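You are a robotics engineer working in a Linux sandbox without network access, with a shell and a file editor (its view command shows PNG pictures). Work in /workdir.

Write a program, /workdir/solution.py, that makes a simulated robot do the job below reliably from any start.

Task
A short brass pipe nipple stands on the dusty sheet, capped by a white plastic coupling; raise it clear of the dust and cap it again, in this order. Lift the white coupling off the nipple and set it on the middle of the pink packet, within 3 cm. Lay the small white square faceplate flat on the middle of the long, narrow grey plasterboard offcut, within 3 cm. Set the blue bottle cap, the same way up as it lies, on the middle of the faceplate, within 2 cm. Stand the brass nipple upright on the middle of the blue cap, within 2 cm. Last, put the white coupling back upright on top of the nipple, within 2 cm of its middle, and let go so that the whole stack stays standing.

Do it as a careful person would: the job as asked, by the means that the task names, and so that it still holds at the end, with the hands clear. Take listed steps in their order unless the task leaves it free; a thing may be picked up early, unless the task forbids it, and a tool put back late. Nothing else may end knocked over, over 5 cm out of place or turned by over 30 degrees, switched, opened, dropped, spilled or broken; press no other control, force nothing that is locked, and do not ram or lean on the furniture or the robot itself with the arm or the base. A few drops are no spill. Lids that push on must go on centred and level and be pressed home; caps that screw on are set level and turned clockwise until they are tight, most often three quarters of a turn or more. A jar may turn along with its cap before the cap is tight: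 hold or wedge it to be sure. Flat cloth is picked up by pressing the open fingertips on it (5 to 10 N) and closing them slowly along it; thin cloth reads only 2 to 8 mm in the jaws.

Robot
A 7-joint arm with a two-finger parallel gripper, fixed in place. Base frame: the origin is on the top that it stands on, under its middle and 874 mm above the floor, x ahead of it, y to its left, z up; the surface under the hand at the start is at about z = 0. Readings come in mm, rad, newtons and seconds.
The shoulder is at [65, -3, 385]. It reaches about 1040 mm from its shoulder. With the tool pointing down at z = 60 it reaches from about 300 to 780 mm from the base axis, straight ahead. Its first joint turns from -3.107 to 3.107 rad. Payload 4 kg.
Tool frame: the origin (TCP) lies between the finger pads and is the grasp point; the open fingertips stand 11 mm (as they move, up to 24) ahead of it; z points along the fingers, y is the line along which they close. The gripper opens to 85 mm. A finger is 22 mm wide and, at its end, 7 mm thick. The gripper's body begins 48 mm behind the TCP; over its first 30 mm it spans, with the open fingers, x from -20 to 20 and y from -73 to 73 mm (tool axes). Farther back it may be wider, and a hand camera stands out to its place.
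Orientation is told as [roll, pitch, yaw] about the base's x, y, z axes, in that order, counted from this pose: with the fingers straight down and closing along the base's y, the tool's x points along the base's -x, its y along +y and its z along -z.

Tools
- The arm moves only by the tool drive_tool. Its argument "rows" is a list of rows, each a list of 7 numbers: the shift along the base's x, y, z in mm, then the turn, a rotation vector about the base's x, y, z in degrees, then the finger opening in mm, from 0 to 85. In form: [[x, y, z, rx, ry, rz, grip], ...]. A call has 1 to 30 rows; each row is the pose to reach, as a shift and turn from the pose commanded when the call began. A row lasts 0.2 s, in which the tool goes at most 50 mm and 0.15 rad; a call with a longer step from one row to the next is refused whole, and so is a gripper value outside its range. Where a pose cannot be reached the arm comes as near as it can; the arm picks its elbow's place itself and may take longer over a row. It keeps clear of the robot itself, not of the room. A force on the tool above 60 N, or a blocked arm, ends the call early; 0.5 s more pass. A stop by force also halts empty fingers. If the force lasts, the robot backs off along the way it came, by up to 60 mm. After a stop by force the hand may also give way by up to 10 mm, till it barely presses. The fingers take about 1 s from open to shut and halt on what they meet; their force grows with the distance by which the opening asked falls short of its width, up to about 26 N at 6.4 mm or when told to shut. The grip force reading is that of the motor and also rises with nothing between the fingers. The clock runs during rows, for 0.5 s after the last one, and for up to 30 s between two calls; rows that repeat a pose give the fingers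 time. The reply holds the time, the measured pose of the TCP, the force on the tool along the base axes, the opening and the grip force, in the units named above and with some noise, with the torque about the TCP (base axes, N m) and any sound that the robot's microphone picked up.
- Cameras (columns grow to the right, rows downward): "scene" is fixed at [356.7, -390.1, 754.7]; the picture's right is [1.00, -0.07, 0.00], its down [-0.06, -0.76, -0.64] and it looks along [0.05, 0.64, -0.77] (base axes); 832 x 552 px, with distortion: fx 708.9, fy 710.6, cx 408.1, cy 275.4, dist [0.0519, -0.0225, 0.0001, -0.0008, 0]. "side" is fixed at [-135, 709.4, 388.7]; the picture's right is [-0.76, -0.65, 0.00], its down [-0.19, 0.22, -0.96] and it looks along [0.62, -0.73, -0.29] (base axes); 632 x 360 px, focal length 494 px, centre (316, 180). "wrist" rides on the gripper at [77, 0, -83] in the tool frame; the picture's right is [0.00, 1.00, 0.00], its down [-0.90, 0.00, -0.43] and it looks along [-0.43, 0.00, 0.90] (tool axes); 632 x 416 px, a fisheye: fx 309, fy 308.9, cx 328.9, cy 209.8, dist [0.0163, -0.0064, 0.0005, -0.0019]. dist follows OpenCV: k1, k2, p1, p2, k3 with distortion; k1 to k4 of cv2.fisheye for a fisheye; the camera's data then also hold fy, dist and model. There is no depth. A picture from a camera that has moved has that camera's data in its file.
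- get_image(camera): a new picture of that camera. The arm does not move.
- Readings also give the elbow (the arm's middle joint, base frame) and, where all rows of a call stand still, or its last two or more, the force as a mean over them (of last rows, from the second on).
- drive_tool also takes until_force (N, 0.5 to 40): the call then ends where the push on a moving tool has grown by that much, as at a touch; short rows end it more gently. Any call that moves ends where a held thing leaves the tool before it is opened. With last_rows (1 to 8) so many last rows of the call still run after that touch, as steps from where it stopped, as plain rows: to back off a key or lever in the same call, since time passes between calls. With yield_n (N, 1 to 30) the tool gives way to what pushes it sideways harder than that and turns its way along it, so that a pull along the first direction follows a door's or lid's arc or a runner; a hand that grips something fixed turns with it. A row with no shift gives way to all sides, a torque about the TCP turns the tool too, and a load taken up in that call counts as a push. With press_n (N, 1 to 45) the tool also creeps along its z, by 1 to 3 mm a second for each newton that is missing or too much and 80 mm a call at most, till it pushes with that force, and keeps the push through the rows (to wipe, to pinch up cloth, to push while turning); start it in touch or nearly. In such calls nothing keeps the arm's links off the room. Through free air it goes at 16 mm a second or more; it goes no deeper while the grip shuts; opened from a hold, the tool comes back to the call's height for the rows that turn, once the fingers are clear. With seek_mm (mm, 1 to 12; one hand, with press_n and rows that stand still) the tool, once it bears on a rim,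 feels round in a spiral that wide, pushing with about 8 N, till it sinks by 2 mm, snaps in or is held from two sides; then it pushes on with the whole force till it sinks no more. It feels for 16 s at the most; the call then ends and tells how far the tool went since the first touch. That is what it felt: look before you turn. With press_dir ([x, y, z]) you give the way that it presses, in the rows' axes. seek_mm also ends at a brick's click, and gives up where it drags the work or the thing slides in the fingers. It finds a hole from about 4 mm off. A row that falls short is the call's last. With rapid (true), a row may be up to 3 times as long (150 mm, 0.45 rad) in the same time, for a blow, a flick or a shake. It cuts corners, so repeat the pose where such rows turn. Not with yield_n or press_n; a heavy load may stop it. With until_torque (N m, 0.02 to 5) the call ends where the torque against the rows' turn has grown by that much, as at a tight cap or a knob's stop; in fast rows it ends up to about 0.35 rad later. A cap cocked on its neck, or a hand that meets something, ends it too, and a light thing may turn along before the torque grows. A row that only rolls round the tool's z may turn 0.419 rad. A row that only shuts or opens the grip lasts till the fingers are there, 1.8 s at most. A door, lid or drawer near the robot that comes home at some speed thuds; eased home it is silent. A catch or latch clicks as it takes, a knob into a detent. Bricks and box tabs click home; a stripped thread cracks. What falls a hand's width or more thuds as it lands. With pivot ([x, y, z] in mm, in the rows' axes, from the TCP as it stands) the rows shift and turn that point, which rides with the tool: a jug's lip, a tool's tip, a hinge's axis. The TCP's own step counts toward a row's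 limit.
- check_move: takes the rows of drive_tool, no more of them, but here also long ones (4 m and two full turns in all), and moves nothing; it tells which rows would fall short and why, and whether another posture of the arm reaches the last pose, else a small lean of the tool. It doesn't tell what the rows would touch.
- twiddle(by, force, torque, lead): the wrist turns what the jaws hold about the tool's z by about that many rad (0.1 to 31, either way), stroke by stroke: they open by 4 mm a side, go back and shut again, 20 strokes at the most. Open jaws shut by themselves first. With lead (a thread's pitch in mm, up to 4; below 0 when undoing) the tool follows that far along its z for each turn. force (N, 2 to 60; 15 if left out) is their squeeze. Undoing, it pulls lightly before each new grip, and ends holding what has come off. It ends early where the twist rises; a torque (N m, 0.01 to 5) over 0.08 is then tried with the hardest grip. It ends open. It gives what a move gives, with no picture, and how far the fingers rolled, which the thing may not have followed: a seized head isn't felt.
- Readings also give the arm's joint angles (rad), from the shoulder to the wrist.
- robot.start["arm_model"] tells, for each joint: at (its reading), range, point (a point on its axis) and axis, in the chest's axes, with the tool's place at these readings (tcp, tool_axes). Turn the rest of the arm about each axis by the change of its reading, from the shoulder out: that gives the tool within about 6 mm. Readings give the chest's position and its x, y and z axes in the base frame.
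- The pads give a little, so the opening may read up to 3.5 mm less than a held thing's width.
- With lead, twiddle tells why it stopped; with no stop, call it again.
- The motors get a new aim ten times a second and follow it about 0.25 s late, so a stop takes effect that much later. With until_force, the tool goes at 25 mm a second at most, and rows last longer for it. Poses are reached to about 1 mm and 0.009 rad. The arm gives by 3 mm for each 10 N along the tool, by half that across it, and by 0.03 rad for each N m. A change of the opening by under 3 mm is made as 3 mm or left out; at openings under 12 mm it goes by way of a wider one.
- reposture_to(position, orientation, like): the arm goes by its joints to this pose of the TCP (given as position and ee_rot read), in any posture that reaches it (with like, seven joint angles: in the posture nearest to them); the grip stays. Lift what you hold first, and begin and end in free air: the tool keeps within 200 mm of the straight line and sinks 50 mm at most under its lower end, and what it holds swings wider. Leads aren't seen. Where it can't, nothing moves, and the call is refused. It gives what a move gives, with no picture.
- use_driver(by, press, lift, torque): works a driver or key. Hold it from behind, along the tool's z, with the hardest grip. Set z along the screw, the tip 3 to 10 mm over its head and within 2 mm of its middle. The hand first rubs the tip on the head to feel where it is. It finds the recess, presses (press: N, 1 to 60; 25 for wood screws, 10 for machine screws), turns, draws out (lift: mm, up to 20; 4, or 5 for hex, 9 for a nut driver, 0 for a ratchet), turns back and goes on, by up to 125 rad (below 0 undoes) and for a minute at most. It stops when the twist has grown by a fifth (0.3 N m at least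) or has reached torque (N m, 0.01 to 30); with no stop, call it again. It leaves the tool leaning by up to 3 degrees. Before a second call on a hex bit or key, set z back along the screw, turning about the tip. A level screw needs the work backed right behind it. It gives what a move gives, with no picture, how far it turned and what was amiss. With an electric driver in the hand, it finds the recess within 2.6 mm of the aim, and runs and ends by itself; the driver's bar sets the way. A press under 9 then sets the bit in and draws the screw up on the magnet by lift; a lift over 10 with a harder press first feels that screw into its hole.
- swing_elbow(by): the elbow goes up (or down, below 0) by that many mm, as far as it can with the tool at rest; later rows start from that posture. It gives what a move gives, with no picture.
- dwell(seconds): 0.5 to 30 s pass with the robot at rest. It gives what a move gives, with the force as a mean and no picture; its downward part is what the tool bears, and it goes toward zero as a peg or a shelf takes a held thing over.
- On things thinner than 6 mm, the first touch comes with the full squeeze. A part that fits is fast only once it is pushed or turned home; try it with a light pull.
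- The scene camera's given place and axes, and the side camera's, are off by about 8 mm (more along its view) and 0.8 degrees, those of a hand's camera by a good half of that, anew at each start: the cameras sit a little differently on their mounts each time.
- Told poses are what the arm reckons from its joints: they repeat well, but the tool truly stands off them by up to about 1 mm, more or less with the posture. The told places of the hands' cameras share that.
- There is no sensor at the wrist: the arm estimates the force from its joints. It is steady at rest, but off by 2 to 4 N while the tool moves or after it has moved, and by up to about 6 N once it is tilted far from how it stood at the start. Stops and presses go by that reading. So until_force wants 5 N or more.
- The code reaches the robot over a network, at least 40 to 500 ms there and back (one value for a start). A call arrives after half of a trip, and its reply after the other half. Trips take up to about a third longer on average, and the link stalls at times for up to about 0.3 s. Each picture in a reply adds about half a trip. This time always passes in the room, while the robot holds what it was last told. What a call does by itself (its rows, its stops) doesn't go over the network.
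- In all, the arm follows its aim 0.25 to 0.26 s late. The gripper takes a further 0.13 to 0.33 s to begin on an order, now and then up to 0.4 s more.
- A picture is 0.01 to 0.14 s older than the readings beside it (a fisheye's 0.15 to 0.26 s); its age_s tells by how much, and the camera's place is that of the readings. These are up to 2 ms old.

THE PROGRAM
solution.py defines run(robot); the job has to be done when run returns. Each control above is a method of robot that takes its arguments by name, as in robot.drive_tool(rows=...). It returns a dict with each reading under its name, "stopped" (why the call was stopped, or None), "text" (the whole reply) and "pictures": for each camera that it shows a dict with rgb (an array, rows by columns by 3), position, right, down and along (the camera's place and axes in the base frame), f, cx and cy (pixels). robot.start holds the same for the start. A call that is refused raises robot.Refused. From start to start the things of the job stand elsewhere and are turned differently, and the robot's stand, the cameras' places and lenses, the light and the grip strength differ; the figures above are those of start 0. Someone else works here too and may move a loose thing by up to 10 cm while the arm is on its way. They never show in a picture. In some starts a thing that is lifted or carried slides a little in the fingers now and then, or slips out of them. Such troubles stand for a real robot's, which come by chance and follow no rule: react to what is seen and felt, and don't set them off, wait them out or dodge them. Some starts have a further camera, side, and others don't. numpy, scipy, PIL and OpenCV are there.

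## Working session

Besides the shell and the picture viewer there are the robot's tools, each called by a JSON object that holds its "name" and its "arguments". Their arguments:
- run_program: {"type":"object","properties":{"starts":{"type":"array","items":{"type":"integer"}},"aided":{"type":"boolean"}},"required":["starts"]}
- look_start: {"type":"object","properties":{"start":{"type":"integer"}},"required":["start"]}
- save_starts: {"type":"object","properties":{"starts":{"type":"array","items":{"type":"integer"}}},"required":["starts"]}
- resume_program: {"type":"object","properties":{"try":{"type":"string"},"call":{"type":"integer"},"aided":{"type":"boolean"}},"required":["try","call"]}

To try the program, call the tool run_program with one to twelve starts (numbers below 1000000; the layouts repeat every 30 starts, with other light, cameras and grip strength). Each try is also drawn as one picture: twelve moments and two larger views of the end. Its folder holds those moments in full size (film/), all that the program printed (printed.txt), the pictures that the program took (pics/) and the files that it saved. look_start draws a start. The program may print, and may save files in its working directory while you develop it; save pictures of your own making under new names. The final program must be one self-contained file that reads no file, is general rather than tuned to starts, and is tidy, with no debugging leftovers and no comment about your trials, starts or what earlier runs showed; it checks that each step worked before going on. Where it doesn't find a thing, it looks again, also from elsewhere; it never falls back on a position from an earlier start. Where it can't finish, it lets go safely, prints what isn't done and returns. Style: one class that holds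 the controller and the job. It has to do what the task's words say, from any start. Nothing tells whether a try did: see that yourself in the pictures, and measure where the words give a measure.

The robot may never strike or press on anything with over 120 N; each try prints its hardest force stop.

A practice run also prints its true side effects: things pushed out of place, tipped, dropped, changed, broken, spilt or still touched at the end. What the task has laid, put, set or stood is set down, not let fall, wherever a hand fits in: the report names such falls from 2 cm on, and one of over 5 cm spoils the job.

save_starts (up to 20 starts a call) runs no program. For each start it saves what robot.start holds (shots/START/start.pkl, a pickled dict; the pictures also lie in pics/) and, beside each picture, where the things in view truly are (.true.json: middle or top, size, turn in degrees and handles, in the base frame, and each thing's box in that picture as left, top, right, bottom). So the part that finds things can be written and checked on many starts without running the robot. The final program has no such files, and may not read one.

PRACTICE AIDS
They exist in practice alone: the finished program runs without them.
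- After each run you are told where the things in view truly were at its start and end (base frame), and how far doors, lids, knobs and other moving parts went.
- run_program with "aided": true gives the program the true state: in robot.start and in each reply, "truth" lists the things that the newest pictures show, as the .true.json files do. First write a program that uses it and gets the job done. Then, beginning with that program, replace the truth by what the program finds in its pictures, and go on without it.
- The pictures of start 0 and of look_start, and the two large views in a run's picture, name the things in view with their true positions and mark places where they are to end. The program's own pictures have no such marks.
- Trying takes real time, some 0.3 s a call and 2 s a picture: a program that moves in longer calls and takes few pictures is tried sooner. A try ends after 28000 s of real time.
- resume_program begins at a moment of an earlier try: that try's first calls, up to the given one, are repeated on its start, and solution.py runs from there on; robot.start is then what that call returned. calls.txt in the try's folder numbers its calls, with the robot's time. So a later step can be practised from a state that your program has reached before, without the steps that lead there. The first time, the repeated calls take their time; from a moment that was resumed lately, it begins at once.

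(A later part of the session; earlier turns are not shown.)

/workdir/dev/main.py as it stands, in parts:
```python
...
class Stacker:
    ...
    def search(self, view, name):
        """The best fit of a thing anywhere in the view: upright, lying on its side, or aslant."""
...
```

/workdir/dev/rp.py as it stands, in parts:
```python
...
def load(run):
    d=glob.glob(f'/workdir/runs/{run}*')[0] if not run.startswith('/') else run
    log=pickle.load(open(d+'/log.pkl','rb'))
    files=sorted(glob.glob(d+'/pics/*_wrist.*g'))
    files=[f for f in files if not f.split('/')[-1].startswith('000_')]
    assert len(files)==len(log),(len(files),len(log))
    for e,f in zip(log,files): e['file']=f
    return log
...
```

```bash
cd /workdir && python3 - <<'EOF'
import pickle,numpy as np
for k in (0,14,21):
    s=pickle.load(open(f'shots/{k}/start.pkl','rb')); m=s['arm_model']
    print(k,{a:np.round(b,3).tolist() for a,b in m.items() if not isinstance(b,str)},s['chest position'],s['position'])
EOF
grep -h 'drive' runs/008_start21/out.txt | head -100 | awk '{print}' | sed -e 's/F \[[^]]*\]//' | cut -c1-170 | sed -n '1,95p'
```

```text
   4.8   drive 20 [17.4 155.8 33.2 0.0 0.0 135.0] -> [483.7 -155.7 259.4] [0.3 0.2 135.3]  op 85.3 q [-0.46 1.70 0.29 0.96 -0.69] 
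  10.1   drive 22 [17.4 155.9 30.6 0.3 0.3 134.7] -> [501.1 0.1 290.2] [-0.1 -0.1 -90.3]  op 85.3 q [-1.10 1.68 0.66 1.19 0.96] 
  15.4   drive 13 [-13.9 78.8 -0.1 0.0 -0.1 -83.3] -> [487.3 79.6 290.3] [-0.2 -0.1 -173.6]  op 85.3 q [-0.72 1.71 0.38 1.06 -0.43] 
  19.2   drive 14 [-12.8 71.5 -0.3 -0.2 0.1 -76.4] -> [474.2 151.0 289.8] [0.0 0.0 109.9]  op 85.3 q [-0.37 1.70 0.19 1.02 -1.75] 
  23.5   drive 11 [-103.4 -156.2 -141.9 0.0 0.0 -20.9] -> [370.8 -5.5 148.2] [0.1 0.1 89.2]  op 85.3 q [-0.17 2.28 0.24 0.36 -1.81] 
  28.7   drive 17 [-0.0 0.3 0.0 0.2 -0.0 89.8] -> [371.2 -5.1 148.2] [0.1 -0.1 178.9]  op 85.3 q [-0.58 2.27 0.74 0.47 -0.75] 
  33.9   drive 18 [-0.4 -0.1 0.0 0.2 -0.0 90.1] -> [370.9 -5.3 148.2] [0.0 0.0 -91.0]  op 85.3 q [-0.98 2.26 1.08 0.71 0.48] 
  37.7   drive 10 [-41.8 43.3 -36.3 0.0 0.0 -36.0] -> [329.3 37.7 111.8] [-0.1 0.1 -126.9]  op 85.3 q [-0.65 2.41 1.30 0.42 -0.52] 
  41.0   drive 8 [83.1 -86.0 -6.4 -0.2 -0.0 -15.9] -> [412.3 -48.4 105.0] [-0.2 -0.4 -142.9]  op 85.3 q [-0.71 2.14 1.04 0.59 -0.21] 
  46.7   drive 3 [0.0 0.0 0.0 0.0 0.0 0.0] -> [412.3 -48.4 105.1] [-0.2 -0.4 -142.9]  op 50.4 q [-0.71 2.14 1.04 0.59 -0.21] 
  50.9   drive 16 [335.1 268.1 30.7 3.6 -7.7 -21.9] -> [747.0 220.1 135.4] [0.0 8.3 -165.0]  op 50.4 q [-0.70 0.78 0.74 1.16 -0.35] 
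  53.8   drive 6 [1.9 -0.5 0.0 -0.1 0.3 0.2] -> [749.1 219.1 136.1] [0.1 7.9 -164.6]  op 50.4 q [-0.70 0.75 0.74 1.18 -0.33] 
  56.1   drive 7 [-0.2 0.5 -40.3 0.1 -0.1 -0.2] -> [748.5 220.3 95.4] [0.1 7.9 -164.6]  op 50.4 q [-0.68 0.77 0.75 1.11 -0.34] 
  60.2   drive 12 [-0.0 -0.0 -41.6 0.0 0.0 0.0] -> [749.0 220.3 53.7] [0.1 7.9 -164.6]  op 50.4 q [-0.69 0.76 0.79 1.06 -0.36] 
  63.6   drive 3 [0.0 0.0 0.0 0.0 0.0 0.0] -> [749.1 220.3 54.0] [0.1 7.9 -164.7]  op 32.0 q [-0.69 0.76 0.79 1.06 -0.36] 
  66.4   drive 9 [0.0 0.0 31.0 0.0 0.0 0.0] -> [749.3 220.0 84.9] [0.1 7.9 -164.7]  op 32.0 q [-0.69 0.76 0.77 1.10 -0.35] 
  73.2   drive 25 [-84.0 -232.1 -16.2 0.0 0.0 43.6] -> [664.5 -12.0 68.7] [-0.1 8.1 -121.4]  op 32.0 q [-0.89 1.30 0.93 0.94 0.53] 
  76.2   drive 6 [0.7 -0.5 -7.9 -0.2 -0.0 0.3] -> [665.1 -12.5 60.9] [0.2 7.8 -120.8]  op 32.0 q [-0.88 1.30 0.94 0.93 0.53] 
  79.3   drive 6 [0.1 -0.2 -8.5 0.2 0.1 -0.3] -> [665.4 -13.1 52.8] [-0.1 8.0 -121.1]  op 32.0 q [-0.88 1.29 0.94 0.92 0.53] 
  82.1   drive 10 [-0.0 -0.0 -9.0 0.0 0.0 0.0] -> [666.1 -12.6 49.0] [-0.1 7.9 -121.1]  op 32.0 q [-0.87 1.28 0.94 0.92 0.53] stopped in row 9: the force on the tool chan
  84.8   drive 3 [0.0 0.0 0.0 0.0 0.0 0.0] -> [665.4 -12.5 49.0] [-0.1 8.0 -121.1]  op 50.0 q [-0.87 1.29 0.94 0.91 0.53] 
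  88.0   drive 11 [0.0 0.0 73.0 0.0 0.0 0.0] -> [665.9 -12.9 121.8] [-0.1 8.0 -121.1]  op 50.0 q [-0.92 1.28 0.85 1.02 0.57] 
  91.2   drive 3 [0.0 0.0 0.0 0.0 0.0 0.0] -> [665.7 -13.0 122.3] [-0.1 8.0 -121.1]  op 85.0 q [-0.92 1.28 0.85 1.02 0.57] 
  96.0   drive 19 [-289.9 9.9 -55.6 -1.7 8.9 -98.2] -> [376.3 -3.0 66.8] [0.0 0.1 140.4]  op 85.0 q [-0.10 2.29 0.70 0.10 -1.37] 
  98.9   drive 6 [-0.3 0.0 0.0 0.1 0.1 0.2] -> [376.3 -3.0 66.7] [0.0 0.1 140.4]  op 85.0 q [-0.10 2.29 0.70 0.11 -1.37] 
 101.3   drive 7 [-0.3 0.0 -41.5 0.1 0.1 0.2] -> [374.6 -3.0 24.5] [-0.2 -0.3 140.9]  op 85.0 q [0.03 2.29 0.70 -0.05 -1.36] 
 103.4   drive 2 [0.6 0.1 0.4 0.0 0.0 0.0] -> [375.8 -2.5 24.6] [-0.2 -0.3 140.9]  op 85.0 q [0.03 2.29 0.70 -0.04 -1.36] 
 106.8   drive 10 [-0.0 -0.0 -16.4 0.0 0.0 0.0] -> [375.5 -2.4 11.0] [0.0 -0.2 140.9]  op 85.0 q [0.07 2.28 0.68 -0.09 -1.36] stopped in row 10: the force on the tool cha
 108.2   drive 2 [0.0 0.0 0.9 0.0 0.0 0.0] -> [375.7 -2.7 12.1] [0.0 -0.2 140.9]  op 85.0 q [0.06 2.28 0.68 -0.08 -1.36] 
 111.1   drive 3 [0.0 0.0 0.0 0.0 0.0 0.0] -> [375.8 -2.6 12.6] [0.0 -0.2 140.9]  op 82.1 q [0.06 2.28 0.68 -0.08 -1.36] 
 113.1   drive 5 [0.0 0.0 16.0 0.0 0.0 0.0] -> [375.6 -2.5 27.5] [-0.1 -0.2 140.9]  op 82.1 q [0.02 2.29 0.68 -0.03 -1.35] 
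 115.3   drive 2 [0.0 0.0 5.3 0.0 0.0 0.0] -> [375.5 -2.8 33.5] [-0.1 -0.2 140.9]  op 82.1 q [0.01 2.29 0.68 -0.01 -1.35] 
 119.0   drive 14 [-51.6 130.3 11.3 -0.1 0.0 30.1] -> [324.4 128.2 44.0] [-0.1 -0.3 170.9]  op 82.1 q [0.04 2.36 0.62 -0.06 -1.23] 
 122.0   drive 6 [-0.6 -0.3 -7.2 -0.1 -0.0 0.1] -> [323.2 127.5 37.2] [0.3 0.0 170.9]  op 82.1 q [0.07 2.36 0.61 -0.09 -1.23] 
 125.0   drive 6 [0.6 0.4 -8.4 0.3 0.2 0.1] -> [324.3 127.9 28.9] [-0.1 -0.4 170.9]  op 82.1 q [0.08 2.36 0.61 -0.11 -1.22] 
 127.4   drive 10 [-0.0 -0.0 -9.0 0.0 0.0 0.0] -> [324.8 127.8 24.9] [0.0 -0.3 170.9]  op 82.1 q [0.09 2.35 0.61 -0.13 -1.22] stopped in row 7: the force on the tool chan
 130.1   drive 3 [0.0 0.0 0.0 0.0 0.0 0.0] -> [324.8 127.7 24.9] [0.0 -0.3 170.9]  op 85.3 q [0.09 2.35 0.61 -0.13 -1.22] 
 132.4   drive 7 [0.0 0.0 44.0 0.0 0.0 0.0] -> [324.8 127.6 69.0] [0.0 -0.3 170.9]  op 85.3 q [-0.04 2.36 0.61 0.04 -1.21] 
 135.3   drive 3 [0.0 0.0 0.0 0.0 0.0 0.0] -> [324.7 127.6 68.8] [0.0 -0.3 170.9]  op 58.3 q [-0.04 2.36 0.61 0.04 -1.21] 
 139.6   drive 16 [407.7 39.8 17.3 0.1 -0.3 54.6] -> [731.6 167.2 86.2] [-0.1 0.2 -134.3]  op 58.3 q [-0.67 0.68 0.68 1.26 0.31] 
 142.5   drive 6 [0.8 -0.5 0.0 -0.2 0.1 -0.6] -> [732.7 166.9 86.6] [0.2 -0.2 -134.7]  op 58.3 q [-0.66 0.67 0.68 1.28 0.30] 
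 144.8   drive 7 [-0.3 -0.2 -40.5 0.2 0.0 -0.2] -> [733.0 167.2 45.8] [0.1 -0.2 -134.7]  op 58.3 q [-0.64 0.66 0.69 1.22 0.30] 
 148.1   drive 7 [-0.0 -0.0 -21.7 0.0 0.0 0.0] -> [732.3 166.4 23.8] [0.1 -0.2 -134.7]  op 58.3 q [-0.63 0.65 0.69 1.19 0.31] 
 151.0   drive 3 [0.0 0.0 0.0 0.0 0.0 0.0] -> [732.4 166.4 24.1] [0.1 -0.2 -135.3]  op 40.3 q [-0.63 0.65 0.69 1.19 0.30] 
 153.0   drive 5 [0.0 0.0 16.0 0.0 0.0 0.0] -> [732.7 166.8 39.8] [0.1 -0.2 -135.2]  op 40.3 q [-0.63 0.66 0.68 1.21 0.30] 
 157.4   drive 13 [-221.5 -30.4 0.4 0.0 0.0 -4.6] -> [510.7 135.6 40.5] [0.1 -0.2 -139.6]  op 40.3 q [-0.51 1.76 0.84 0.60 -0.29] 
 161.4   drive 15 [-214.3 -28.8 25.1 0.1 0.1 -4.6] -> [297.4 108.1 66.1] [0.0 -0.1 -144.2]  op 40.3 q [0.20 2.48 0.98 -0.16 -0.78] 
 164.5   drive 7 [28.0 19.7 -8.1 -0.1 0.1 0.0] -> [324.6 127.1 57.3] [-0.4 -0.2 -144.2]  op 40.3 q [0.01 2.36 1.01 -0.01 -0.83] 
 167.4   drive 6 [0.7 0.6 -7.3 -0.4 -0.2 0.0] -> [325.2 128.2 50.2] [0.1 -0.3 -144.2]  op 40.3 q [0.06 2.36 1.00 -0.04 -0.83] 
 170.0   drive 10 [-0.0 -0.0 -9.0 0.0 0.0 0.0] -> [325.5 128.3 45.6] [0.1 -0.3 -144.2]  op 40.3 q [0.08 2.36 0.99 -0.07 -0.82] stopped in row 8: the force on the tool cha
 172.9   drive 3 [0.0 0.0 0.0 0.0 0.0 0.0] -> [325.6 128.2 45.6] [0.1 -0.3 -144.2]  op 58.3 q [0.08 2.36 0.99 -0.07 -0.82] 
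 175.5   drive 8 [0.0 0.0 53.0 0.0 0.0 0.0] -> [325.1 128.2 98.6] [0.1 -0.2 -144.2]  op 58.3 q [-0.28 2.35 0.92 0.22 -0.74] 
 178.1   drive 3 [0.0 0.0 0.0 0.0 0.0 0.0] -> [324.9 128.4 98.4] [0.1 -0.3 -144.2]  op 44.3 q [-0.28 2.35 0.92 0.22 -0.74] 
 182.3   drive 16 [424.4 91.7 13.9 2.7 -8.0 -35.7] -> [749.8 219.5 112.4] [-0.1 8.0 -179.9]  op 44.3 q [-0.45 0.75 0.53 1.10 -0.54] 
 185.9   drive 9 [-0.5 -0.3 0.0 -0.1 -0.0 28.4] -> [749.3 219.8 112.3] [0.2 8.1 -151.6]  op 44.3 q [-0.56 0.76 0.57 1.09 -0.03] 
 188.3   drive 7 [-0.0 -0.6 -40.0 0.1 0.2 0.1] -> [749.1 219.3 71.8] [0.2 8.0 -151.6]  op 44.3 q [-0.54 0.77 0.58 1.03 -0.04] 
 192.3   drive 12 [-0.0 -0.0 -43.5 0.0 0.0 0.0] -> [749.2 218.7 28.6] [0.2 8.0 -151.6]  op 44.3 q [-0.55 0.76 0.62 0.98 -0.05] 
 195.2   drive 3 [0.0 0.0 0.0 0.0 0.0 0.0] -> [749.3 218.8 29.1] [0.2 8.1 -151.6]  op 29.5 q [-0.55 0.76 0.62 0.98 -0.05] 
 197.1   drive 5 [0.0 0.0 16.0 0.0 0.0 0.0] -> [749.0 218.8 44.8] [0.2 8.1 -151.6]  op 29.5 q [-0.55 0.77 0.61 1.00 -0.05] 
 202.0   drive 15 [-236.8 -127.5 1.4 0.1 0.0 4.2] -> [512.1 91.1 46.4] [0.1 7.8 -147.3]  op 29.5 q [-0.31 1.94 0.81 0.27 -0.34] 
 208.6   drive 16 [-215.1 16.3 43.3 0.3 -0.2 3.3] -> [316.4 101.0 86.1] [-0.2 7.9 -144.2]  op 29.5 q [-1.50 2.53 1.74 1.47 -1.44]  out of reach, approached as far as the 
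 210.1   drive 16 [44.7 -77.5 -39.9 -0.1 -0.2 -31.4] -> [314.0 98.0 83.2] [-0.3 7.3 -144.3]  op 29.5 q [-1.49 2.53 1.74 1.47 -1.44]  out of reach, approached as far as th
 211.5   drive 16 [44.6 -77.5 -37.0 -0.0 -0.8 -31.9] -> [312.8 95.0 81.4] [-0.5 6.9 -144.8]  op 29.5 q [-1.50 2.53 1.73 1.48 -1.43]  out of reach, approached as far as th
 212.9   drive 2 [0.0 0.0 4.6 0.0 0.0 0.0] -> [313.0 95.2 85.9] [-0.5 6.9 -144.8]  op 29.5 q [-1.51 2.53 1.72 1.48 -1.43] 
 214.4   drive 17 [59.3 -103.7 -39.7 -0.1 -1.3 -36.8] -> [311.6 91.3 83.8] [-0.7 6.4 -145.4]  op 29.5 q [-1.50 2.53 1.71 1.48 -1.42]  out of reach, approached as far as t
 215.9   drive 14 [59.4 -103.5 -37.6 -0.2 -1.8 -36.9] -> [311.0 87.9 83.7] [-0.7 6.4 -146.3]  op 29.5 q [-1.50 2.53 1.72 1.48 -1.44]  out of reach, approached as far as t
 217.4   drive 14 [59.5 -103.5 -37.5 -0.2 -1.8 -36.7] -> [310.8 82.8 83.1] [-0.7 5.9 -146.8]  op 29.5 q [-1.50 2.53 1.71 1.47 -1.42]  out of reach, approached as far as t
 219.0   drive 14 [103.3 -59.7 -36.8 0.0 -2.3 -29.6] -> [313.9 67.5 81.1] [-1.2 6.0 -149.3]  op 29.5 q [-1.50 2.53 1.71 1.46 -1.40]  out of reach, approached as far as th
 220.9   drive 14 [103.3 -59.6 -34.8 -0.6 -2.3 -29.6] -> [317.8 39.3 66.8] [-1.1 5.4 -153.0]  op 29.5 q [-1.50 2.53 1.75 1.54 -1.34]  out of reach, approached as far as t
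 222.3   drive 11 [51.3 -29.7 -20.5 -0.4 -2.9 -25.4] -> [318.2 32.4 63.6] [-1.1 5.4 -153.9]  op 29.5 q [-1.50 2.53 1.76 1.56 -1.33]  out of reach, approached as far as th
 223.9   drive 11 [51.3 -29.7 -17.3 -0.4 -2.9 -25.7] -> [317.0 18.8 57.4] [-1.1 5.4 -155.7]  op 29.5 q [-1.50 2.53 1.78 1.58 -1.31]  out of reach, approached as far as th
 226.8   drive 9 [59.4 0.3 -11.1 -0.4 -2.9 -21.0] -> [376.4 18.2 46.3] [-0.1 7.7 -176.5]  op 29.5 q [-1.49 2.40 1.86 1.62 -1.56] 
 230.7   drive 28 [-0.0 -0.0 -40.0 0.0 0.0 0.0] -> [375.7 18.8 29.3] [-0.1 7.7 -176.5]  op 29.5 q [-1.44 2.39 1.92 1.61 -1.55] stopped in row 15: the force on the tool ch
 232.6   drive 3 [0.0 0.0 0.0 0.0 0.0 0.0] -> [375.8 18.7 29.3] [-0.1 7.7 -176.5]  op 43.9 q [-1.44 2.39 1.92 1.61 -1.55] 
 235.8   drive 11 [0.0 0.0 75.0 0.0 0.0 0.0] -> [376.6 18.6 103.9] [-0.1 7.7 -176.5]  op 43.9 q [-1.63 2.40 1.66 1.61 -1.57] 
 238.7   drive 6 [0.0 0.0 50.0 0.0 0.0 0.0] -> [376.3 18.6 154.6] [-0.1 7.7 -176.5]  op 43.9 q [-1.77 2.37 1.49 1.62 -1.55] 
 240.1   drive 2 [0.0 0.0 20.4 0.0 0.0 0.0] -> [376.4 18.5 174.9] [-0.1 7.7 -176.4]  op 43.9 q [-1.81 2.35 1.42 1.62 -1.54] 
 242.5   drive 7 [0.2 0.1 0.1 -0.6 7.7 -0.3] -> [376.4 18.3 175.2] [-0.1 0.1 -176.6]  op 43.9 q [-1.80 2.22 1.32 1.66 -1.44] 
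 245.5   drive 6 [0.6 0.8 0.0 -0.1 0.1 1.1] -> [377.2 19.9 174.7] [-0.1 0.1 -175.6]  op 43.9 q [-1.80 2.22 1.33 1.66 -1.42] 
 248.4   drive 6 [-0.2 -0.6 0.0 -0.1 0.1 1.6] -> [376.7 18.6 174.7] [0.4 -0.1 -174.0]  op 43.9 q [-1.79 2.22 1.32 1.67 -1.40] 
 250.9   drive 8 [0.3 0.7 -103.7 0.4 -0.1 -0.0] -> [377.2 19.4 70.9] [0.1 0.2 -174.0]  op 43.9 q [-1.57 2.27 1.63 1.62 -1.42] 
 255.1   drive 12 [-0.0 -0.0 -43.9 0.0 0.0 0.0] -> [377.7 19.7 26.9] [0.1 0.2 -174.0]  op 43.9 q [-1.47 2.26 1.77 1.60 -1.40] 
 258.0   drive 3 [0.0 0.0 0.0 0.0 0.0 0.0] -> [377.6 19.7 27.1] [0.1 0.2 -174.0]  op 29.5 q [-1.47 2.26 1.77 1.60 -1.40] 
 260.0   drive 5 [0.0 0.0 16.0 0.0 0.0 0.0] -> [377.1 19.6 43.2] [0.1 0.2 -174.0]  op 29.5 q [-1.51 2.26 1.72 1.61 -1.41] 
 262.4   drive 3 [0.0 0.0 14.9 0.0 0.0 0.0] -> [376.9 19.8 58.2] [0.1 0.2 -174.0]  op 29.5 q [-1.54 2.27 1.67 1.61 -1.42] 
 264.5   drive 21 [-82.2 96.1 29.3 0.1 0.0 14.8] -> [292.5 10.7 57.4] [-0.4 -0.4 -168.4]  op 29.5 q [-1.51 2.53 1.68 1.62 -1.56]  out of reach, approached as far as the a
 267.5   drive 10 [89.9 -0.2 -13.4 -0.3 -0.6 -9.7] -> [382.6 11.3 43.9] [0.4 0.6 -178.0]  op 29.5 q [-1.49 2.25 1.72 1.59 -1.45] 
 271.4   drive 28 [-0.0 -0.0 -40.0 0.0 0.0 0.0] -> [382.5 11.1 27.1] [0.4 0.5 -178.0]  op 29.5 q [-1.46 2.25 1.77 1.59 -1.45] stopped in row 14: the force on the tool cha
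 273.4   drive 3 [0.0 0.0 0.0 0.0 0.0 0.0] -> [382.5 11.1 27.1] [0.4 0.5 -178.0]  op 43.9 q [-1.46 2.25 1.77 1.59 -1.44] 
 276.5   drive 11 [0.0 0.0 75.0 0.0 0.0 0.0] -> [382.4 11.1 102.6] [0.4 0.5 -178.0]  op 43.9 q [-1.63 2.25 1.54 1.62 -1.46] 
 279.4   drive 6 [0.0 0.0 50.0 0.0 0.0 0.0] -> [382.9 10.9 152.3] [0.5 0.6 -178.0]  op 43.9 q [-1.74 2.23 1.40 1.64 -1.44] 
 280.7   drive 2 [0.0 0.0 22.7 0.0 0.0 0.0] -> [382.3 11.4 175.0] [0.3 0.6 -178.0]  op 43.9 q [-1.79 2.21 1.33 1.66 -1.43] 
 282.9   drive 6 [0.1 -0.3 0.0 0.3 0.6 -0.0] -> [382.8 10.3 174.9] [0.0 -0.1 -178.0]  op 43.9 q [-1.79 2.20 1.33 1.66 -1.42] 
 285.8   drive 6 [-0.7 0.9 0.0 0.0 -0.1 -0.3] -> [382.4 11.8 175.0] [0.0 -0.1 -178.6]  op 43.9 q [-1.78 2.20 1.33 1.66 -1.43] 
 288.8   drive 6 [-0.1 -0.5 0.0 0.0 -0.1 0.1] -> [382.3 11.8 174.9] [0.0 -0.1 -178.6]  op 43.9 q [-1.78 2.20 1.33 1.66 -1.43] Traceback (most recent call last):
  File "<stdin>", line 4, in <module>
    return _wrapfunc(a, 'round', decimals=decimals, out=out)
    return _wrapit(obj, method, *args, **kwds)
    result = getattr(arr, method)(*args, **kwds)
numpy._core._exceptions._UFuncOutputCastingError: Cannot cast ufunc 'multiply' output from dtype('float64') to dtype('bool') with casting rule 'same_kind'
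```

```bash
cd /workdir && python3 - <<'EOF'
import pickle,numpy as np
for k in (0,21):
    s=pickle.load(open(f'shots/{k}/start.pkl','rb')); m=s['arm_model']
    print(k,m,s['chest position'],s['position'])
import glob
for k in range(40):
    s=pickle.load(open(f'shots/{k}/start.pkl','rb')); m=s['arm_model']
    j=np.array(m['point'])+s['chest position']
    print(k,j[0].round(),j[1].round(),np.round(np.linalg.norm(j[3]-j[1])),np.round(np.linalg.norm(j[5]-j[3])),np.round(np.linalg.norm(j[5]-s['position'])),s['position'],np.round(np.degrees(s['ee_rot'])),m['range'][3]) if k%5==0 else None
EOF
grep -m1 -o 'out of reach.*' runs/008_start0/out.txt; sed -n 1,3p runs/008_start0/calls.txt
```

```text
0 {'at': [1.06936, 0.37717, -0.09774, 1.63031, 0.03979, 1.13656, 1.96367], 'range': [[-3.05433, 3.05433], [-2.19911, 2.19911], [-3.05433, 3.05433], [0.03491, 2.53073], [-3.05433, 3.05433], [-2.04204, 2.04204], [-3.05433, 3.05433]], 'point': [[60.0, 0.0, -128.3], [64.7, -2.6, 0.0], [107.5, 62.3, 195.6], [138.9, 132.7, 391.5], [205.6, 309.9, 303.9], [242.3, 398.7, 259.3], [242.2, 398.7, 91.9]], 'axis': [[0.0, 0.0, 1.0], [-0.8769, 0.4807, 0.0], [-0.177, -0.3229, -0.9297], [-0.9163, 0.3988, 0.036], [-0.348, -0.8376, 0.4211], [-0.9235, 0.3836, -0.0002], [0.0, 0.0005, 1.0]], 'slides': [False, False, False, False, False, False, False], 'tcp': [242.2, 398.6, -50.2], 'tool_axes': [[-1.0, 0.0009, 0.0], [0.0009, 1.0, -0.0005], [0.0, -0.0005, -1.0]]} [-0.1, 0.0, 384.9] [242.3, 398.7, 334.5]
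21 {'at': [-0.55187, 0.65502, 0.17017, 1.5413, -0.12654, 0.95644, -2.3815], 'range': [[-3.05433, 3.05433], [-2.19911, 2.19911], [-3.05433, 3.05433], [0.03491, 2.53073], [-3.05433, 3.05433], [-2.04204, 2.04204], [-3.05433, 3.05433]], 'point': [[60.0, 0.0, -128.3], [57.2, -4.6, 0.0], [163.0, -77.2, 166.9], [276.1, -139.5, 333.1], [403.5, -251.9, 212.2], [466.4, -311.5, 151.1], [466.4, -311.3, -16.3]], 'axis': [[0.0, 0.0, 1.0], [0.5242, 0.8516, 0.0], [-0.5188, 0.3193, -0.793], [0.631, 0.7689, -0.1031], [-0.5919, 0.5631, 0.5767], [0.6893, 0.7245, 0.0], [0.0002, -0.0002, 1.0]], 'slides': [False, False, False, False, False, False, False], 'tcp': [466.4, -311.3, -158.4], 'tool_axes': [[-1.0, 0.0003, 0.0002], [0.0003, 1.0, 0.0002], [-0.0002, 0.0002, -1.0]]} [-0.1, 0.2, 385.0] [466.3, -311.4, 226.3]
0 [ 60.   0. 257.] [ 65.  -3. 385.] 421.0 315.0 310.0 [242.3, 398.7, 334.5] [ 0.  0. -0.] [0.03491, 2.53073]
5 [ 60.  -0. 256.] [ 58.  -5. 385.] 421.0 314.0 310.0 [386.1, -194.6, 220.9] [0. 0. 0.] [0.03491, 2.53073]
10 [ 60.   0. 257.] [ 58.  -5. 385.] 421.0 314.0 310.0 [450.8, 94.3, 350.3] [0. 0. 0.] [0.03491, 2.53073]
15 [ 60.   0. 257.] [ 61.  -5. 385.] 421.0 314.0 310.0 [525.1, -140.1, 310.3] [0. 0. 0.] [0.03491, 2.53073]
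20 [ 60.   0. 257.] [ 61.  -5. 385.] 421.0 314.0 310.0 [538.9, -150.1, 269.5] [ 0.  0. -0.] [0.03491, 2.53073]
25 [ 60.  -0. 257.] [ 61.  -5. 385.] 421.0 314.0 310.0 [477.8, 258.3, 345.9] [ 0. -0.  0.] [0.03491, 2.53073]
30 [ 60.  -0. 257.] [ 60.  -6. 385.] 421.0 314.0 310.0 [496.9, -220.9, 296.4] [-0. -0. -0.] [0.03491, 2.53073]
35 [ 60.  -0. 257.] [ 59.  -5. 385.] 421.0 314.0 310.0 [526.2, 135.8, 245.1] [0. 0. 0.] [0.03491, 2.53073]
out of reach, approached as far as the arm can: row 14 (row 14: joint 4 at its end (1 is at the shoulder); short by 8.0 mm and 0.0 rad)
1 4.0 s drive_tool
2 4.2 s get_image
3 8.6 s drive_tool
```

```bash
cd /workdir && cat > dev/chk.py <<'EOF'
import sys,glob,re,numpy as np
for d in sorted(glob.glob(f'/workdir/runs/{sys.argv[1]}*')):
    print('==',d.split('/')[-1]); cal=False; n=0; errs=[]
    for l in open(d+'/out.txt'):
        if 'pick' in l: cal=True
        if ' mount ' in l: last=l
        flag=False
        m=re.search(r'score ([\d.]+)',l); e=re.search(r'err \[([^\]]*)\]',l); t=re.search(r' tilt ([\d.]+)',l)
        if cal:
            if m and float(m[1])<float(sys.argv[2] if len(sys.argv)>2 else 0.75): flag=True
            if e:
                v=np.array(e[1].split(),float); errs.append(v)
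                if abs(v).max()>2.5: flag=True
            if 'NONE' in l or ' ! ' in l or 'heard' in l or 'out of reach' in l or re.search('# (find|park|recover|unwind|let_go)',l): flag=True
        if flag and n<int(sys.argv[3] if len(sys.argv)>3 else 25): print(re.sub(r'F \[[^\]]*\]','',l.rstrip())[:210]); n+=1
    print('   ',last.strip()[:150]); print('   ',l.strip(), 'median err',np.round(np.median(errs,0),1) if errs else '')
EOF
python3 dev/chk.py 008 0.78 14
```

```text
== 008_start0
  58.7    spot 11 packet [638.1 7.4 10.0] yaw 45.0 tilt 0 score 0.74 vis 0.54 err [0.1 -0.6 0.0] ttilt 0 0.1s
  61.1    hold 12 coupling [-1.14 0.25 -9.11] tilt 8.1 score 0.71 err [0.1 0.1 0.5] ttilt 1
  61.1    spot 12 packet [637.9 7.7 10.0] yaw 44.8 tilt 0 score 0.74 vis 0.57 err [-0.1 -0.3 0.0] ttilt 0 0.1s
  66.1    hold 13 coupling [-0.60 0.34 -9.67] tilt 8.1 score 0.68 err [0.3 -0.4 0.4] ttilt 1
 165.8   drive 18 [-217.6 60.6 43.6 -0.1 -0.3 -2.0] -> [316.7 111.4 86.2] [-0.1 8.2 -153.4]  op 29.7 q [-1.11 2.53 -1.29 -0.97 1.37]  out of reach, approached as far as the arm can: row 14 (row 14: joint 4 at i
 165.8 ! approach RuntimeError('the arm fell short of its path')
 165.8 ! place RuntimeError('the arm fell short of its path')
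 165.8 # recover
 165.8 # park
 167.3   drive 16 [45.1 -77.8 -40.3 -0.2 0.2 -20.4] -> [314.9 108.9 83.7] [-0.1 7.6 -153.7]  op 29.7 q [-1.50 2.53 -1.40 -1.51 1.48]  out of reach, approached as far as the arm can: row 2 (row 2: joint 4 at its
 167.3 ! park RuntimeError('the arm fell short of its path')
 167.3 ! recover RuntimeError('the arm fell short of its path')
 167.3 # recover
 167.3 # park
    30.5 mount [-75.57 -3.68 78.12] [0.21 -0.04 -0.39] 0f:0.51 0o:0.52 1f:0.49 1o:0.49 1c:0.14 2f:0.13 2c:0.21 3f:0.26 4f:0.21 4o:0.45 5f:0.14 5o:0.26 6f:
    229.4 real 884 cpu 9 median err [ 0.2 -0.2  0. ]
== 008_start11
  60.6    spot 11 packet [564.9 -37.5 10.0] yaw 103.5 tilt 0 score 0.75 vis 0.55 err [-0.1 -0.5 0.0] ttilt 0 0.1s
  99.0 ! approach RuntimeError('the faceplate slipped out of the fingers')
  99.0 ! place RuntimeError('the faceplate slipped out of the fingers')
  99.0 # recover
 105.3    spot 19 offcut [405.0 155.2 6.2] yaw -5.8 tilt 0 score 0.72 vis 1.00 err [-0.0 -1.8 0.2] ttilt 0 0.1s
 105.3 # find faceplate
 166.4 ! approach RuntimeError('the cap slipped out of the fingers')
 166.4 ! place RuntimeError('the cap slipped out of the fingers')
 166.4 # recover
 171.9 # find cap
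    31.0 mount [-74.17 -0.41 83.92] [-0.23 -0.22 0.05] 0f:0.17 0o:0.26 0c:0.16 1f:0.21 1o:0.37 1c:0.13 2f:0.18 2c:0.14 3f:0.29 4f:0.31 4c:0.22 5f:0.14 5o:
    286.8 real 1048 cpu 10 median err [ 0.2 -0.3  0. ]
== 008_start14
  64.6    spot 11 packet [467.0 86.6 10.0] yaw 174.4 tilt 0 score 0.74 vis 0.57 err [-1.0 -0.4 0.0] ttilt 0 0.1s
  66.9    spot 12 packet [467.0 86.6 10.0] yaw 174.6 tilt 0 score 0.74 vis 0.55 err [-1.0 -0.4 0.0] ttilt 0 0.1s
  71.5    hold 13 coupling [1.22 0.33 -8.85] tilt 0.1 score 0.74 err [-1.0 -0.5 -0.5] ttilt 0
    37.3 mount [-77.56 -1.11 81.25] [0.04 -0.13 -0.10] 0f:0.24 1f:0.39 1o:0.43 1c:0.13 2f:0.16 3f:0.21 4f:0.19 5f:0.20 6f:0.16
    221.1 real 765 cpu 10 median err [-0.5 -0.5  0. ]
== 008_start19
  63.7    spot 11 packet [469.0 -36.0 10.0] yaw 128.3 tilt 0 score 0.76 vis 0.56 err [-0.0 -0.0 0.0] ttilt 0 0.1s
    35.0 mount [-76.82 -1.81 85.35] [-0.24 -0.10 -0.11] 0f:0.29 0o:0.21 0c:0.16 1f:0.48 1o:0.18 1c:0.14 2f:0.16 3f:0.18 4f:0.19 5f:0.19 6f:0.19
    224.2 real 789 cpu 10 median err [0.6 0.1 0. ]
== 008_start2
  61.7    spot 11 packet [637.2 81.9 10.0] yaw 103.7 tilt 0 score 0.77 vis 0.57 err [0.2 -1.1 0.0] ttilt 0 0.1s
  84.3    spot 16 faceplate NONE [374.0, 44.0, 5.0] 0.1s
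  84.3 ! reach_for False
  85.7 # find faceplate
    35.7 mount [-79.06 -1.90 91.35] [0.81 -0.38 0.48] 0f:0.19 0c:0.17 1f:0.25 1o:0.65 1c:0.20 2f:0.16 2c:0.15 3f:0.19 3c:0.20 4f:0.19 4c:0.19 5f:0.17 5c:0
    230.7 real 853 cpu 9 median err [-0.4 -0.2  0. ]
== 008_start21
  73.2    spot 11 packet [665.7 -11.2 10.0] yaw 58.7 tilt 0 score 0.76 vis 0.54 err [-0.3 -0.2 -0.0] ttilt 0 0.1s
  76.2    hold 12 coupling [-0.15 -0.34 -9.54] tilt 7.9 score 0.70 err [-0.4 0.9 0.5] ttilt 0
  76.2    spot 12 packet [666.1 -11.4 10.0] yaw 59.6 tilt 0 score 0.76 vis 0.58 err [0.1 -0.4 -0.0] ttilt 0 0.1s
  82.1    hold 13 coupling [0.66 -0.21 -10.38] tilt 7.9 score 0.71 err [-0.7 0.2 -0.4] ttilt 0
 208.6   drive 16 [-215.1 16.3 43.3 0.3 -0.2 3.3] -> [316.4 101.0 86.1] [-0.2 7.9 -144.2]  op 29.5 q [-1.50 2.53 1.74 1.47 -1.44]  out of reach, approached as far as the arm can: row 13 (row 13: joint 4 at its 
 208.6 ! approach RuntimeError('the arm fell short of its path')
 208.6 ! place RuntimeError('the arm fell short of its path')
 208.6 # recover
 208.6 # park
 210.1   drive 16 [44.7 -77.5 -39.9 -0.1 -0.2 -31.4] -> [314.0 98.0 83.2] [-0.3 7.3 -144.3]  op 29.5 q [-1.49 2.53 1.74 1.47 -1.44]  out of reach, approached as far as the arm can: row 2 (row 2: joint 4 at its 
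 210.1 ! park RuntimeError('the arm fell short of its path')
 210.1 ! recover RuntimeError('the arm fell short of its path')
 210.1 # recover
 210.1 # park
    41.0 mount [-77.42 -8.35 82.40] [0.38 -0.40 0.38] 0f:0.15 0o:0.25 0c:0.15 1f:0.18 1o:0.33 1c:0.12 2f:0.16 3f:0.27 4f:0.27 5f:0.24 5o:0.15 6f:0.20
    440.8 real 1649 cpu 11 median err [0.  0.1 0. ]
== 008_start3
  60.6    spot 11 packet [575.2 -47.1 10.0] yaw 86.3 tilt 0 score 0.74 vis 0.57 err [-0.8 -0.1 0.0] ttilt 0 0.1s
  62.7    spot 12 packet [575.5 -47.1 10.0] yaw 86.2 tilt 0 score 0.77 vis 0.63 err [-0.5 -0.1 0.0] ttilt 0 0.1s
    34.6 mount [-73.15 -4.15 82.92] [0.52 -0.16 0.13] 0f:0.20 0o:0.26 0c:0.18 1f:0.16 1o:0.20 1c:0.25 2f:0.20 3f:0.21 4f:0.17 4o:0.20 4c:0.14 5f:0.20 5o:0
    208.7 real 740 cpu 9 median err [ 0.  -0.3  0. ]
== 008_start6
  61.1    hold 11 coupling [-0.46 0.42 -9.52] tilt 8.0 score 0.74 err [0.2 0.1 0.2] ttilt 1
  61.1    spot 11 packet [511.0 11.8 10.0] yaw 72.2 tilt 0 score 0.76 vis 0.56 err [-0.0 -0.2 0.0] ttilt 0 0.1s
  63.4    hold 12 coupling [-0.42 0.43 -9.61] tilt 8.0 score 0.73 err [0.4 0.7 -0.5] ttilt 1
  67.8    hold 13 coupling [0.01 0.37 -9.95] tilt 8.0 score 0.75 err [0.2 0.1 -0.3] ttilt 0
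 111.7 ! reach_for False
    34.5 mount [-78.46 1.04 88.97] [-0.26 0.16 0.21] 0f:0.26 0c:0.18 1f:0.24 1c:0.28 2f:0.19 2c:0.12 3f:0.29 3o:0.57 4f:0.26 4o:0.23 4c:0.17 5f:0.30 5o:0.
    215.9 real 771 cpu 9 median err [ 0.  -0.1  0. ]
```

```bash
cd /workdir && f(){ awk -v a=$2 -v b=$3 '$1>=a && $1<=b' runs/008_start$1/out.txt | sed -e 's/ q \[[^]]*\]//' | cut -c1-230; }; echo 11; f 11 92 125; echo; f 11 160 180; echo 6; f 6 104 122; echo 2; f 2 78 98; grep -h 'stop\|heard' runs/008_start11/calls.txt | head
```

```text
11
  94.1   drive 3 [0.0 0.0 0.0 0.0 0.0 0.0] -> [418.0 -2.4 12.1] [0.0 0.1 144.7] F [-2.2 -0.1 10.7] op 81.9 
  95.8   drive 5 [0.0 0.0 16.0 0.0 0.0 0.0] -> [417.6 -2.5 24.6] [0.0 0.1 144.7] F [1.8 -0.6 0.1] op 81.9 
  95.8  look 18
  95.8    hold 18 faceplate [-0.64 0.37 -7.32] tilt 0.1 score 0.92 err [-0.1 -0.2 0.3] ttilt 0
  95.8 # place offcut 15
  95.8 # approach offcut
  97.5   drive 3 [0.0 0.0 8.1 0.0 0.0 0.0] -> [417.4 -2.4 32.6] [0.1 0.1 144.7] F [-0.7 -0.1 -1.2] op 81.9 
  99.0   drive 14 [-12.8 159.1 11.7 0.1 -0.0 29.7] -> [412.5 55.9 39.6] [0.2 0.1 155.2] F [0.4 -0.7 -2.0] op 71.2 stopped in row 5: the held thing left the tool; the commanded pose is 
  99.0 ! approach RuntimeError('the faceplate slipped out of the fingers')
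  99.0 ! place RuntimeError('the faceplate slipped out of the fingers')
  99.0 # recover
 100.9   drive 6 [0.0 0.0 50.0 0.0 0.0 0.0] -> [412.1 55.7 89.5] [0.2 0.1 155.2] F [-1.0 0.0 -1.3] op 73.9 
 100.9 # review
 102.6   drive 5 [0.0 0.0 85.5 0.0 0.0 0.0] -> [412.2 55.9 176.0] [0.2 0.2 155.2] F [1.3 0.7 -0.2] op 73.9 
 105.3   drive 10 [0.3 0.0 -1.0 0.2 0.1 33.8] -> [412.1 55.4 174.4] [0.0 0.0 -171.2] F [0.2 -0.4 -0.3] op 73.9 
 105.3  look 19
 105.3    spot 19 coupling [565.4 -36.9 39.0] yaw 103.6 tilt 0 score 0.90 vis 0.48 err [0.4 0.1 0.0] ttilt 0 0.0s
 105.3    spot 19 packet [565.2 -37.3 10.0] yaw 103.6 tilt 0 score 0.88 vis 0.56 err [0.2 -0.3 0.0] ttilt 0 0.0s
 105.3    spot 19 offcut [405.0 155.2 6.2] yaw -5.8 tilt 0 score 0.72 vis 1.00 err [-0.0 -1.8 0.2] ttilt 0 0.1s
 105.3 # find faceplate
 107.7   drive 6 [0.8 -0.1 0.0 0.0 0.0 0.1] -> [413.5 55.5 174.4] [0.0 0.0 -170.7] F [0.5 0.0 -0.9] op 73.9 
 107.7  look 20
 107.7    spot 20 faceplate [411.8 29.3 4.5] yaw 61.5 tilt 0 score 1.00 vis 1.00 err [-0.2 -0.7 -0.5] ttilt 0 0.1s
 107.7 # pick faceplate
 107.7 # reach_for faceplate
 109.8   drive 3 [0.0 0.0 0.0 0.0 0.0 0.0] -> [413.5 55.5 174.5] [0.0 0.0 -170.7] F [0.5 0.0 -1.1] op 85.3 
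 112.7   drive 11 [-1.7 -26.2 -13.0 0.0 0.0 -37.8] -> [411.4 29.8 161.0] [-0.2 -0.1 151.2] F [-1.3 -0.3 0.0] op 85.3 
 112.7  look 21
 112.7    spot 21 faceplate [411.7 29.1 4.5] yaw 61.5 tilt 0 score 1.00 vis 1.00 err [-0.3 -0.9 -0.5] ttilt 0 0.0s
 114.9   drive 6 [0.3 -0.7 0.0 -0.2 -0.0 0.3] -> [411.6 29.0 160.9] [0.2 0.2 151.8] F [0.4 -0.7 -0.9] op 85.3 
 117.4   drive 9 [0.1 0.1 -135.7 0.2 0.1 -0.3] -> [412.2 29.2 25.5] [0.0 -0.3 151.4] F [-1.5 -0.6 -0.1] op 85.3 
 117.4  look 22
 117.4    spot 22 faceplate [411.5 29.3 4.5] yaw 61.7 tilt 0 score 0.95 vis 1.00 err [-0.5 -0.7 -0.5] ttilt 0 0.0s
 118.8   drive 2 [-0.4 0.0 -0.2 0.0 0.0 0.0] -> [412.2 29.1 25.6] [0.0 -0.3 151.4] F [-1.5 -0.4 0.0] op 85.3 
 119.9   drive 2 [-0.4 0.1 -0.3 0.0 0.0 0.0] -> [411.1 28.9 24.7] [0.0 -0.3 151.4] F [1.1 -1.4 -0.3] op 85.3 
 121.0   drive 2 [0.3 0.2 0.3 0.0 0.0 0.0] -> [412.1 29.2 25.6] [0.0 -0.3 151.4] F [-0.8 -1.7 0.9] op 85.3 
 122.1   drive 2 [-0.3 0.0 -0.3 0.0 0.0 0.0] -> [410.9 29.0 24.5] [0.0 -0.3 151.4] F [-0.5 -1.0 -0.8] op 85.3 
 123.2   drive 2 [0.4 0.1 0.4 0.0 0.0 0.0] -> [412.1 29.1 25.6] [0.0 -0.3 151.4] F [-0.6 -1.0 -0.2] op 85.3 
 124.3   drive 2 [-0.3 0.1 -0.3 0.0 0.0 0.0] -> [412.0 29.0 25.6] [0.0 -0.3 151.4] F [-0.6 -1.0 -0.1] op 85.3 

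 160.4   drive 7 [-0.0 -0.0 -22.4 0.0 0.0 0.0] -> [721.9 108.3 24.1] [0.4 0.3 -165.1] F [0.0 -1.5 0.8] op 58.4 
 160.4  look 31
 160.4    spot 31 cap [722.4 108.8 9.0] yaw 0.1 tilt 0 score 0.98 vis 1.00 err [0.4 -0.2 0.0] ttilt 0 0.0s
 162.6   drive 3 [0.0 0.0 0.0 0.0 0.0 0.0] -> [722.0 108.3 24.4] [0.4 0.3 -165.1] F [0.0 -1.6 0.9] op 40.3 
 164.3   drive 5 [0.0 0.0 16.0 0.0 0.0 0.0] -> [722.4 108.2 40.5] [0.4 0.3 -165.1] F [0.2 -0.8 -0.7] op 40.3 
 164.3  look 32
 164.3    hold 32 cap [-0.63 0.27 -15.07] tilt 0.3 score 1.00 err [0.2 0.0 0.4] ttilt 0
 164.3 # place faceplate 12
 164.3 # approach faceplate
 166.4   drive 23 [-349.3 33.8 25.1 0.4 0.1 9.6] -> [663.5 113.3 39.5] [0.1 0.1 -163.4] F [-1.3 -0.8 -1.4] op 31.3 stopped in row 5: the held thing left the tool; the commanded pose is 
 166.4 ! approach RuntimeError('the cap slipped out of the fingers')
 166.4 ! place RuntimeError('the cap slipped out of the fingers')
 166.4 # recover
 168.3   drive 6 [0.0 0.0 50.0 0.0 0.0 0.0] -> [663.8 113.6 89.9] [0.1 0.2 -163.5] F [-1.2 -0.7 -1.6] op 31.3 
 168.3 # review
 170.1   drive 5 [0.0 0.0 85.1 0.0 0.0 0.0] -> [663.6 113.6 175.1] [0.1 0.2 -163.5] F [1.2 -0.5 -2.0] op 31.3 
 171.9   drive 6 [-0.1 -0.3 -0.1 0.1 0.2 -5.8] -> [663.5 113.7 175.4] [0.1 0.1 -169.3] F [0.9 -0.6 1.1] op 31.3 
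 171.9  look 33
 171.9    spot 33 nipple [750.2 219.2 20.0] yaw -0.3 tilt 0 score 0.87 vis 1.00 err [0.2 -0.8 0.0] ttilt 0 0.0s
 171.9 # find cap
 174.2   drive 6 [0.7 -0.5 0.0 0.1 0.1 -0.1] -> [663.4 112.6 175.1] [0.1 0.1 -169.3] F [1.2 -0.4 0.4] op 31.3 
 174.2  look 34
 174.2    spot 34 cap [711.7 109.9 9.0] yaw 0.0 tilt 0 score 1.00 vis 1.00 err [-0.3 -0.1 0.0] ttilt 0 0.0s
 174.2 # pick cap
 174.2 # reach_for cap
 176.5   drive 3 [0.0 0.0 0.0 0.0 0.0 0.0] -> [664.4 112.6 174.8] [0.1 -0.4 -169.3] F [-0.3 0.3 -1.9] op 58.4 
 178.6   drive 7 [47.3 -2.7 -29.9 0.2 -0.4 4.3] -> [711.2 109.7 144.6] [-0.2 0.4 -165.2] F [0.0 -0.3 -1.3] op 58.4 
 178.6  look 35
 178.6    spot 35 cap [711.8 109.8 9.0] yaw -0.2 tilt 0 score 1.00 vis 1.00 err [-0.2 -0.2 0.0] ttilt 0 0.0s
6
 105.2   drive 3 [0.0 0.0 0.0 0.0 0.0 0.0] -> [479.2 220.5 27.6] [-0.1 0.2 179.8] F [0.2 0.4 1.1] op 85.2 
 107.2   drive 7 [0.0 0.0 44.0 0.0 0.0 0.0] -> [479.0 219.8 71.4] [-0.1 0.2 179.8] F [1.4 0.1 0.3] op 85.2 
 107.2  look 22
 107.2    spot 22 faceplate [479.6 220.0 17.0] yaw 179.8 tilt 0 score 1.00 vis 1.00 err [-0.4 0.0 0.0] ttilt 0 0.0s
 107.2    spot 22 offcut [479.6 219.8 6.2] yaw -0.1 tilt 0 score 1.00 vis 0.61 err [-0.4 -0.2 0.2] ttilt 0 0.0s
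 107.2 # pick cap
 107.2 # reach_for cap
 109.3   drive 3 [0.0 0.0 0.0 0.0 0.0 0.0] -> [479.0 219.9 71.2] [-0.1 0.2 179.8] F [1.4 0.1 0.3] op 58.5 
 111.7   drive 9 [125.1 -76.9 14.9 -0.1 0.2 15.1] -> [604.2 142.7 86.3] [-0.3 -0.3 -164.9] F [0.4 0.4 1.1] op 58.5 
 111.7  look 23
 111.7    spot 23 cap [638.5 70.7 9.0] yaw 0.5 tilt 0 score 1.00 vis 1.00 err [-0.5 -0.3 0.0] ttilt 0 0.0s
 111.7 ! reach_for False
 113.0   drive 2 [0.0 0.0 10.0 0.0 0.0 0.0] -> [604.1 142.9 96.4] [-0.3 -0.2 -164.9] F [0.5 0.6 0.3] op 58.5 
 113.0 # reach_for cap
 115.2   drive 8 [34.4 -72.2 -9.4 -0.3 -0.3 -14.6] -> [638.6 70.8 87.2] [-0.1 0.1 -179.4] F [1.4 0.6 0.6] op 58.5 
 115.2  look 24
 115.2    spot 24 cap [638.6 71.3 9.0] yaw 0.1 tilt 0 score 1.00 vis 1.00 err [-0.4 0.3 0.0] ttilt 0 0.0s
 117.3   drive 6 [0.0 0.5 0.0 -0.1 0.1 -0.5] -> [638.7 71.5 87.1] [-0.1 0.1 -179.9] F [1.2 0.8 1.2] op 58.5 
 119.3   drive 7 [-0.1 -0.2 -41.0 -0.1 0.1 -0.0] -> [638.3 71.0 45.9] [0.4 -0.1 179.6] F [0.6 0.6 1.4] op 58.5 
 119.3  look 25
 119.3    spot 25 cap [638.5 71.0 9.0] yaw -0.7 tilt 0 score 0.99 vis 1.00 err [-0.5 -0.0 0.0] ttilt 0 0.0s
 121.5   drive 7 [-0.0 -0.0 -21.8 0.0 0.0 0.0] -> [638.3 71.0 23.8] [0.4 -0.1 179.6] F [-0.6 1.0 1.0] op 58.5 
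 121.5  look 26
 121.5    spot 26 cap [638.4 71.0 9.0] yaw -0.9 tilt 0 score 0.95 vis 1.00 err [-0.6 -0.0 0.0] ttilt 0 0.0s
2
  80.1   drive 20 [-194.3 -59.7 -55.1 3.8 9.0 105.1] -> [442.1 23.4 67.2] [0.0 0.1 -150.9] F [0.7 -0.9 0.1] op 85.3 
  80.1  look 15
  80.1    spot 15 faceplate [443.0 23.7 4.5] yaw 28.8 tilt 0 score 0.99 vis 1.00 err [-1.0 -0.3 -0.5] ttilt 0 0.0s
  82.3   drive 6 [0.9 0.3 0.0 -0.1 0.1 -0.3] -> [443.3 23.3 66.8] [0.0 0.1 -150.9] F [0.3 -0.7 -0.2] op 85.3 
  84.3   drive 7 [-0.3 0.4 -41.6 -0.1 0.1 -0.3] -> [443.5 23.8 25.6] [0.1 -0.4 -151.4] F [-0.4 0.6 -0.9] op 85.3 
  84.3  look 16
  84.3    spot 16 faceplate NONE [374.0, 44.0, 5.0] 0.1s
  84.3 ! reach_for False
  85.7   drive 2 [0.0 0.0 10.4 0.0 0.0 0.0] -> [442.9 23.9 36.3] [0.1 -0.4 -151.4] F [-0.3 0.5 -1.1] op 85.3 
  85.7 # reach_for faceplate
  85.7 # find faceplate
  87.4   drive 5 [0.0 0.0 93.7 0.0 0.0 0.0] -> [443.5 23.8 130.1] [0.1 -0.3 -151.4] F [0.0 0.5 -0.4] op 85.3 
  89.8   drive 9 [-0.5 -0.1 -0.1 0.2 -0.2 -25.1] -> [442.8 23.5 129.5] [-0.2 -0.1 -176.5] F [0.9 -0.7 -0.5] op 85.3 
  89.8  look 17
  89.8    spot 17 faceplate [372.6 44.1 4.5] yaw 41.1 tilt 0 score 0.99 vis 1.00 err [-1.4 0.1 -0.5] ttilt 0 0.0s
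  93.0   drive 11 [-70.2 20.6 -50.6 -0.1 -0.2 37.5] -> [372.3 44.6 79.0] [0.0 0.1 -139.2] F [0.0 -1.3 0.8] op 85.3 
  93.0  look 18
  93.0    spot 18 faceplate [372.9 44.1 4.5] yaw 41.1 tilt 0 score 1.00 vis 1.00 err [-1.1 0.1 -0.5] ttilt 0 0.0s
  95.1   drive 6 [0.6 -0.5 0.0 -0.1 0.1 0.3] -> [372.9 44.0 79.1] [0.0 0.1 -138.7] F [-0.4 -0.9 1.1] op 85.3 
  97.2   drive 7 [0.0 0.1 -53.9 -0.1 0.1 -0.2] -> [372.8 44.2 25.3] [0.0 0.0 -138.7] F [0.0 -0.8 0.4] op 85.3 
  97.2  look 19
  97.2    spot 19 faceplate [372.8 44.2 4.5] yaw 41.1 tilt 0 score 0.92 vis 1.00 err [-1.2 0.2 -0.5] ttilt 0 0.0s
```

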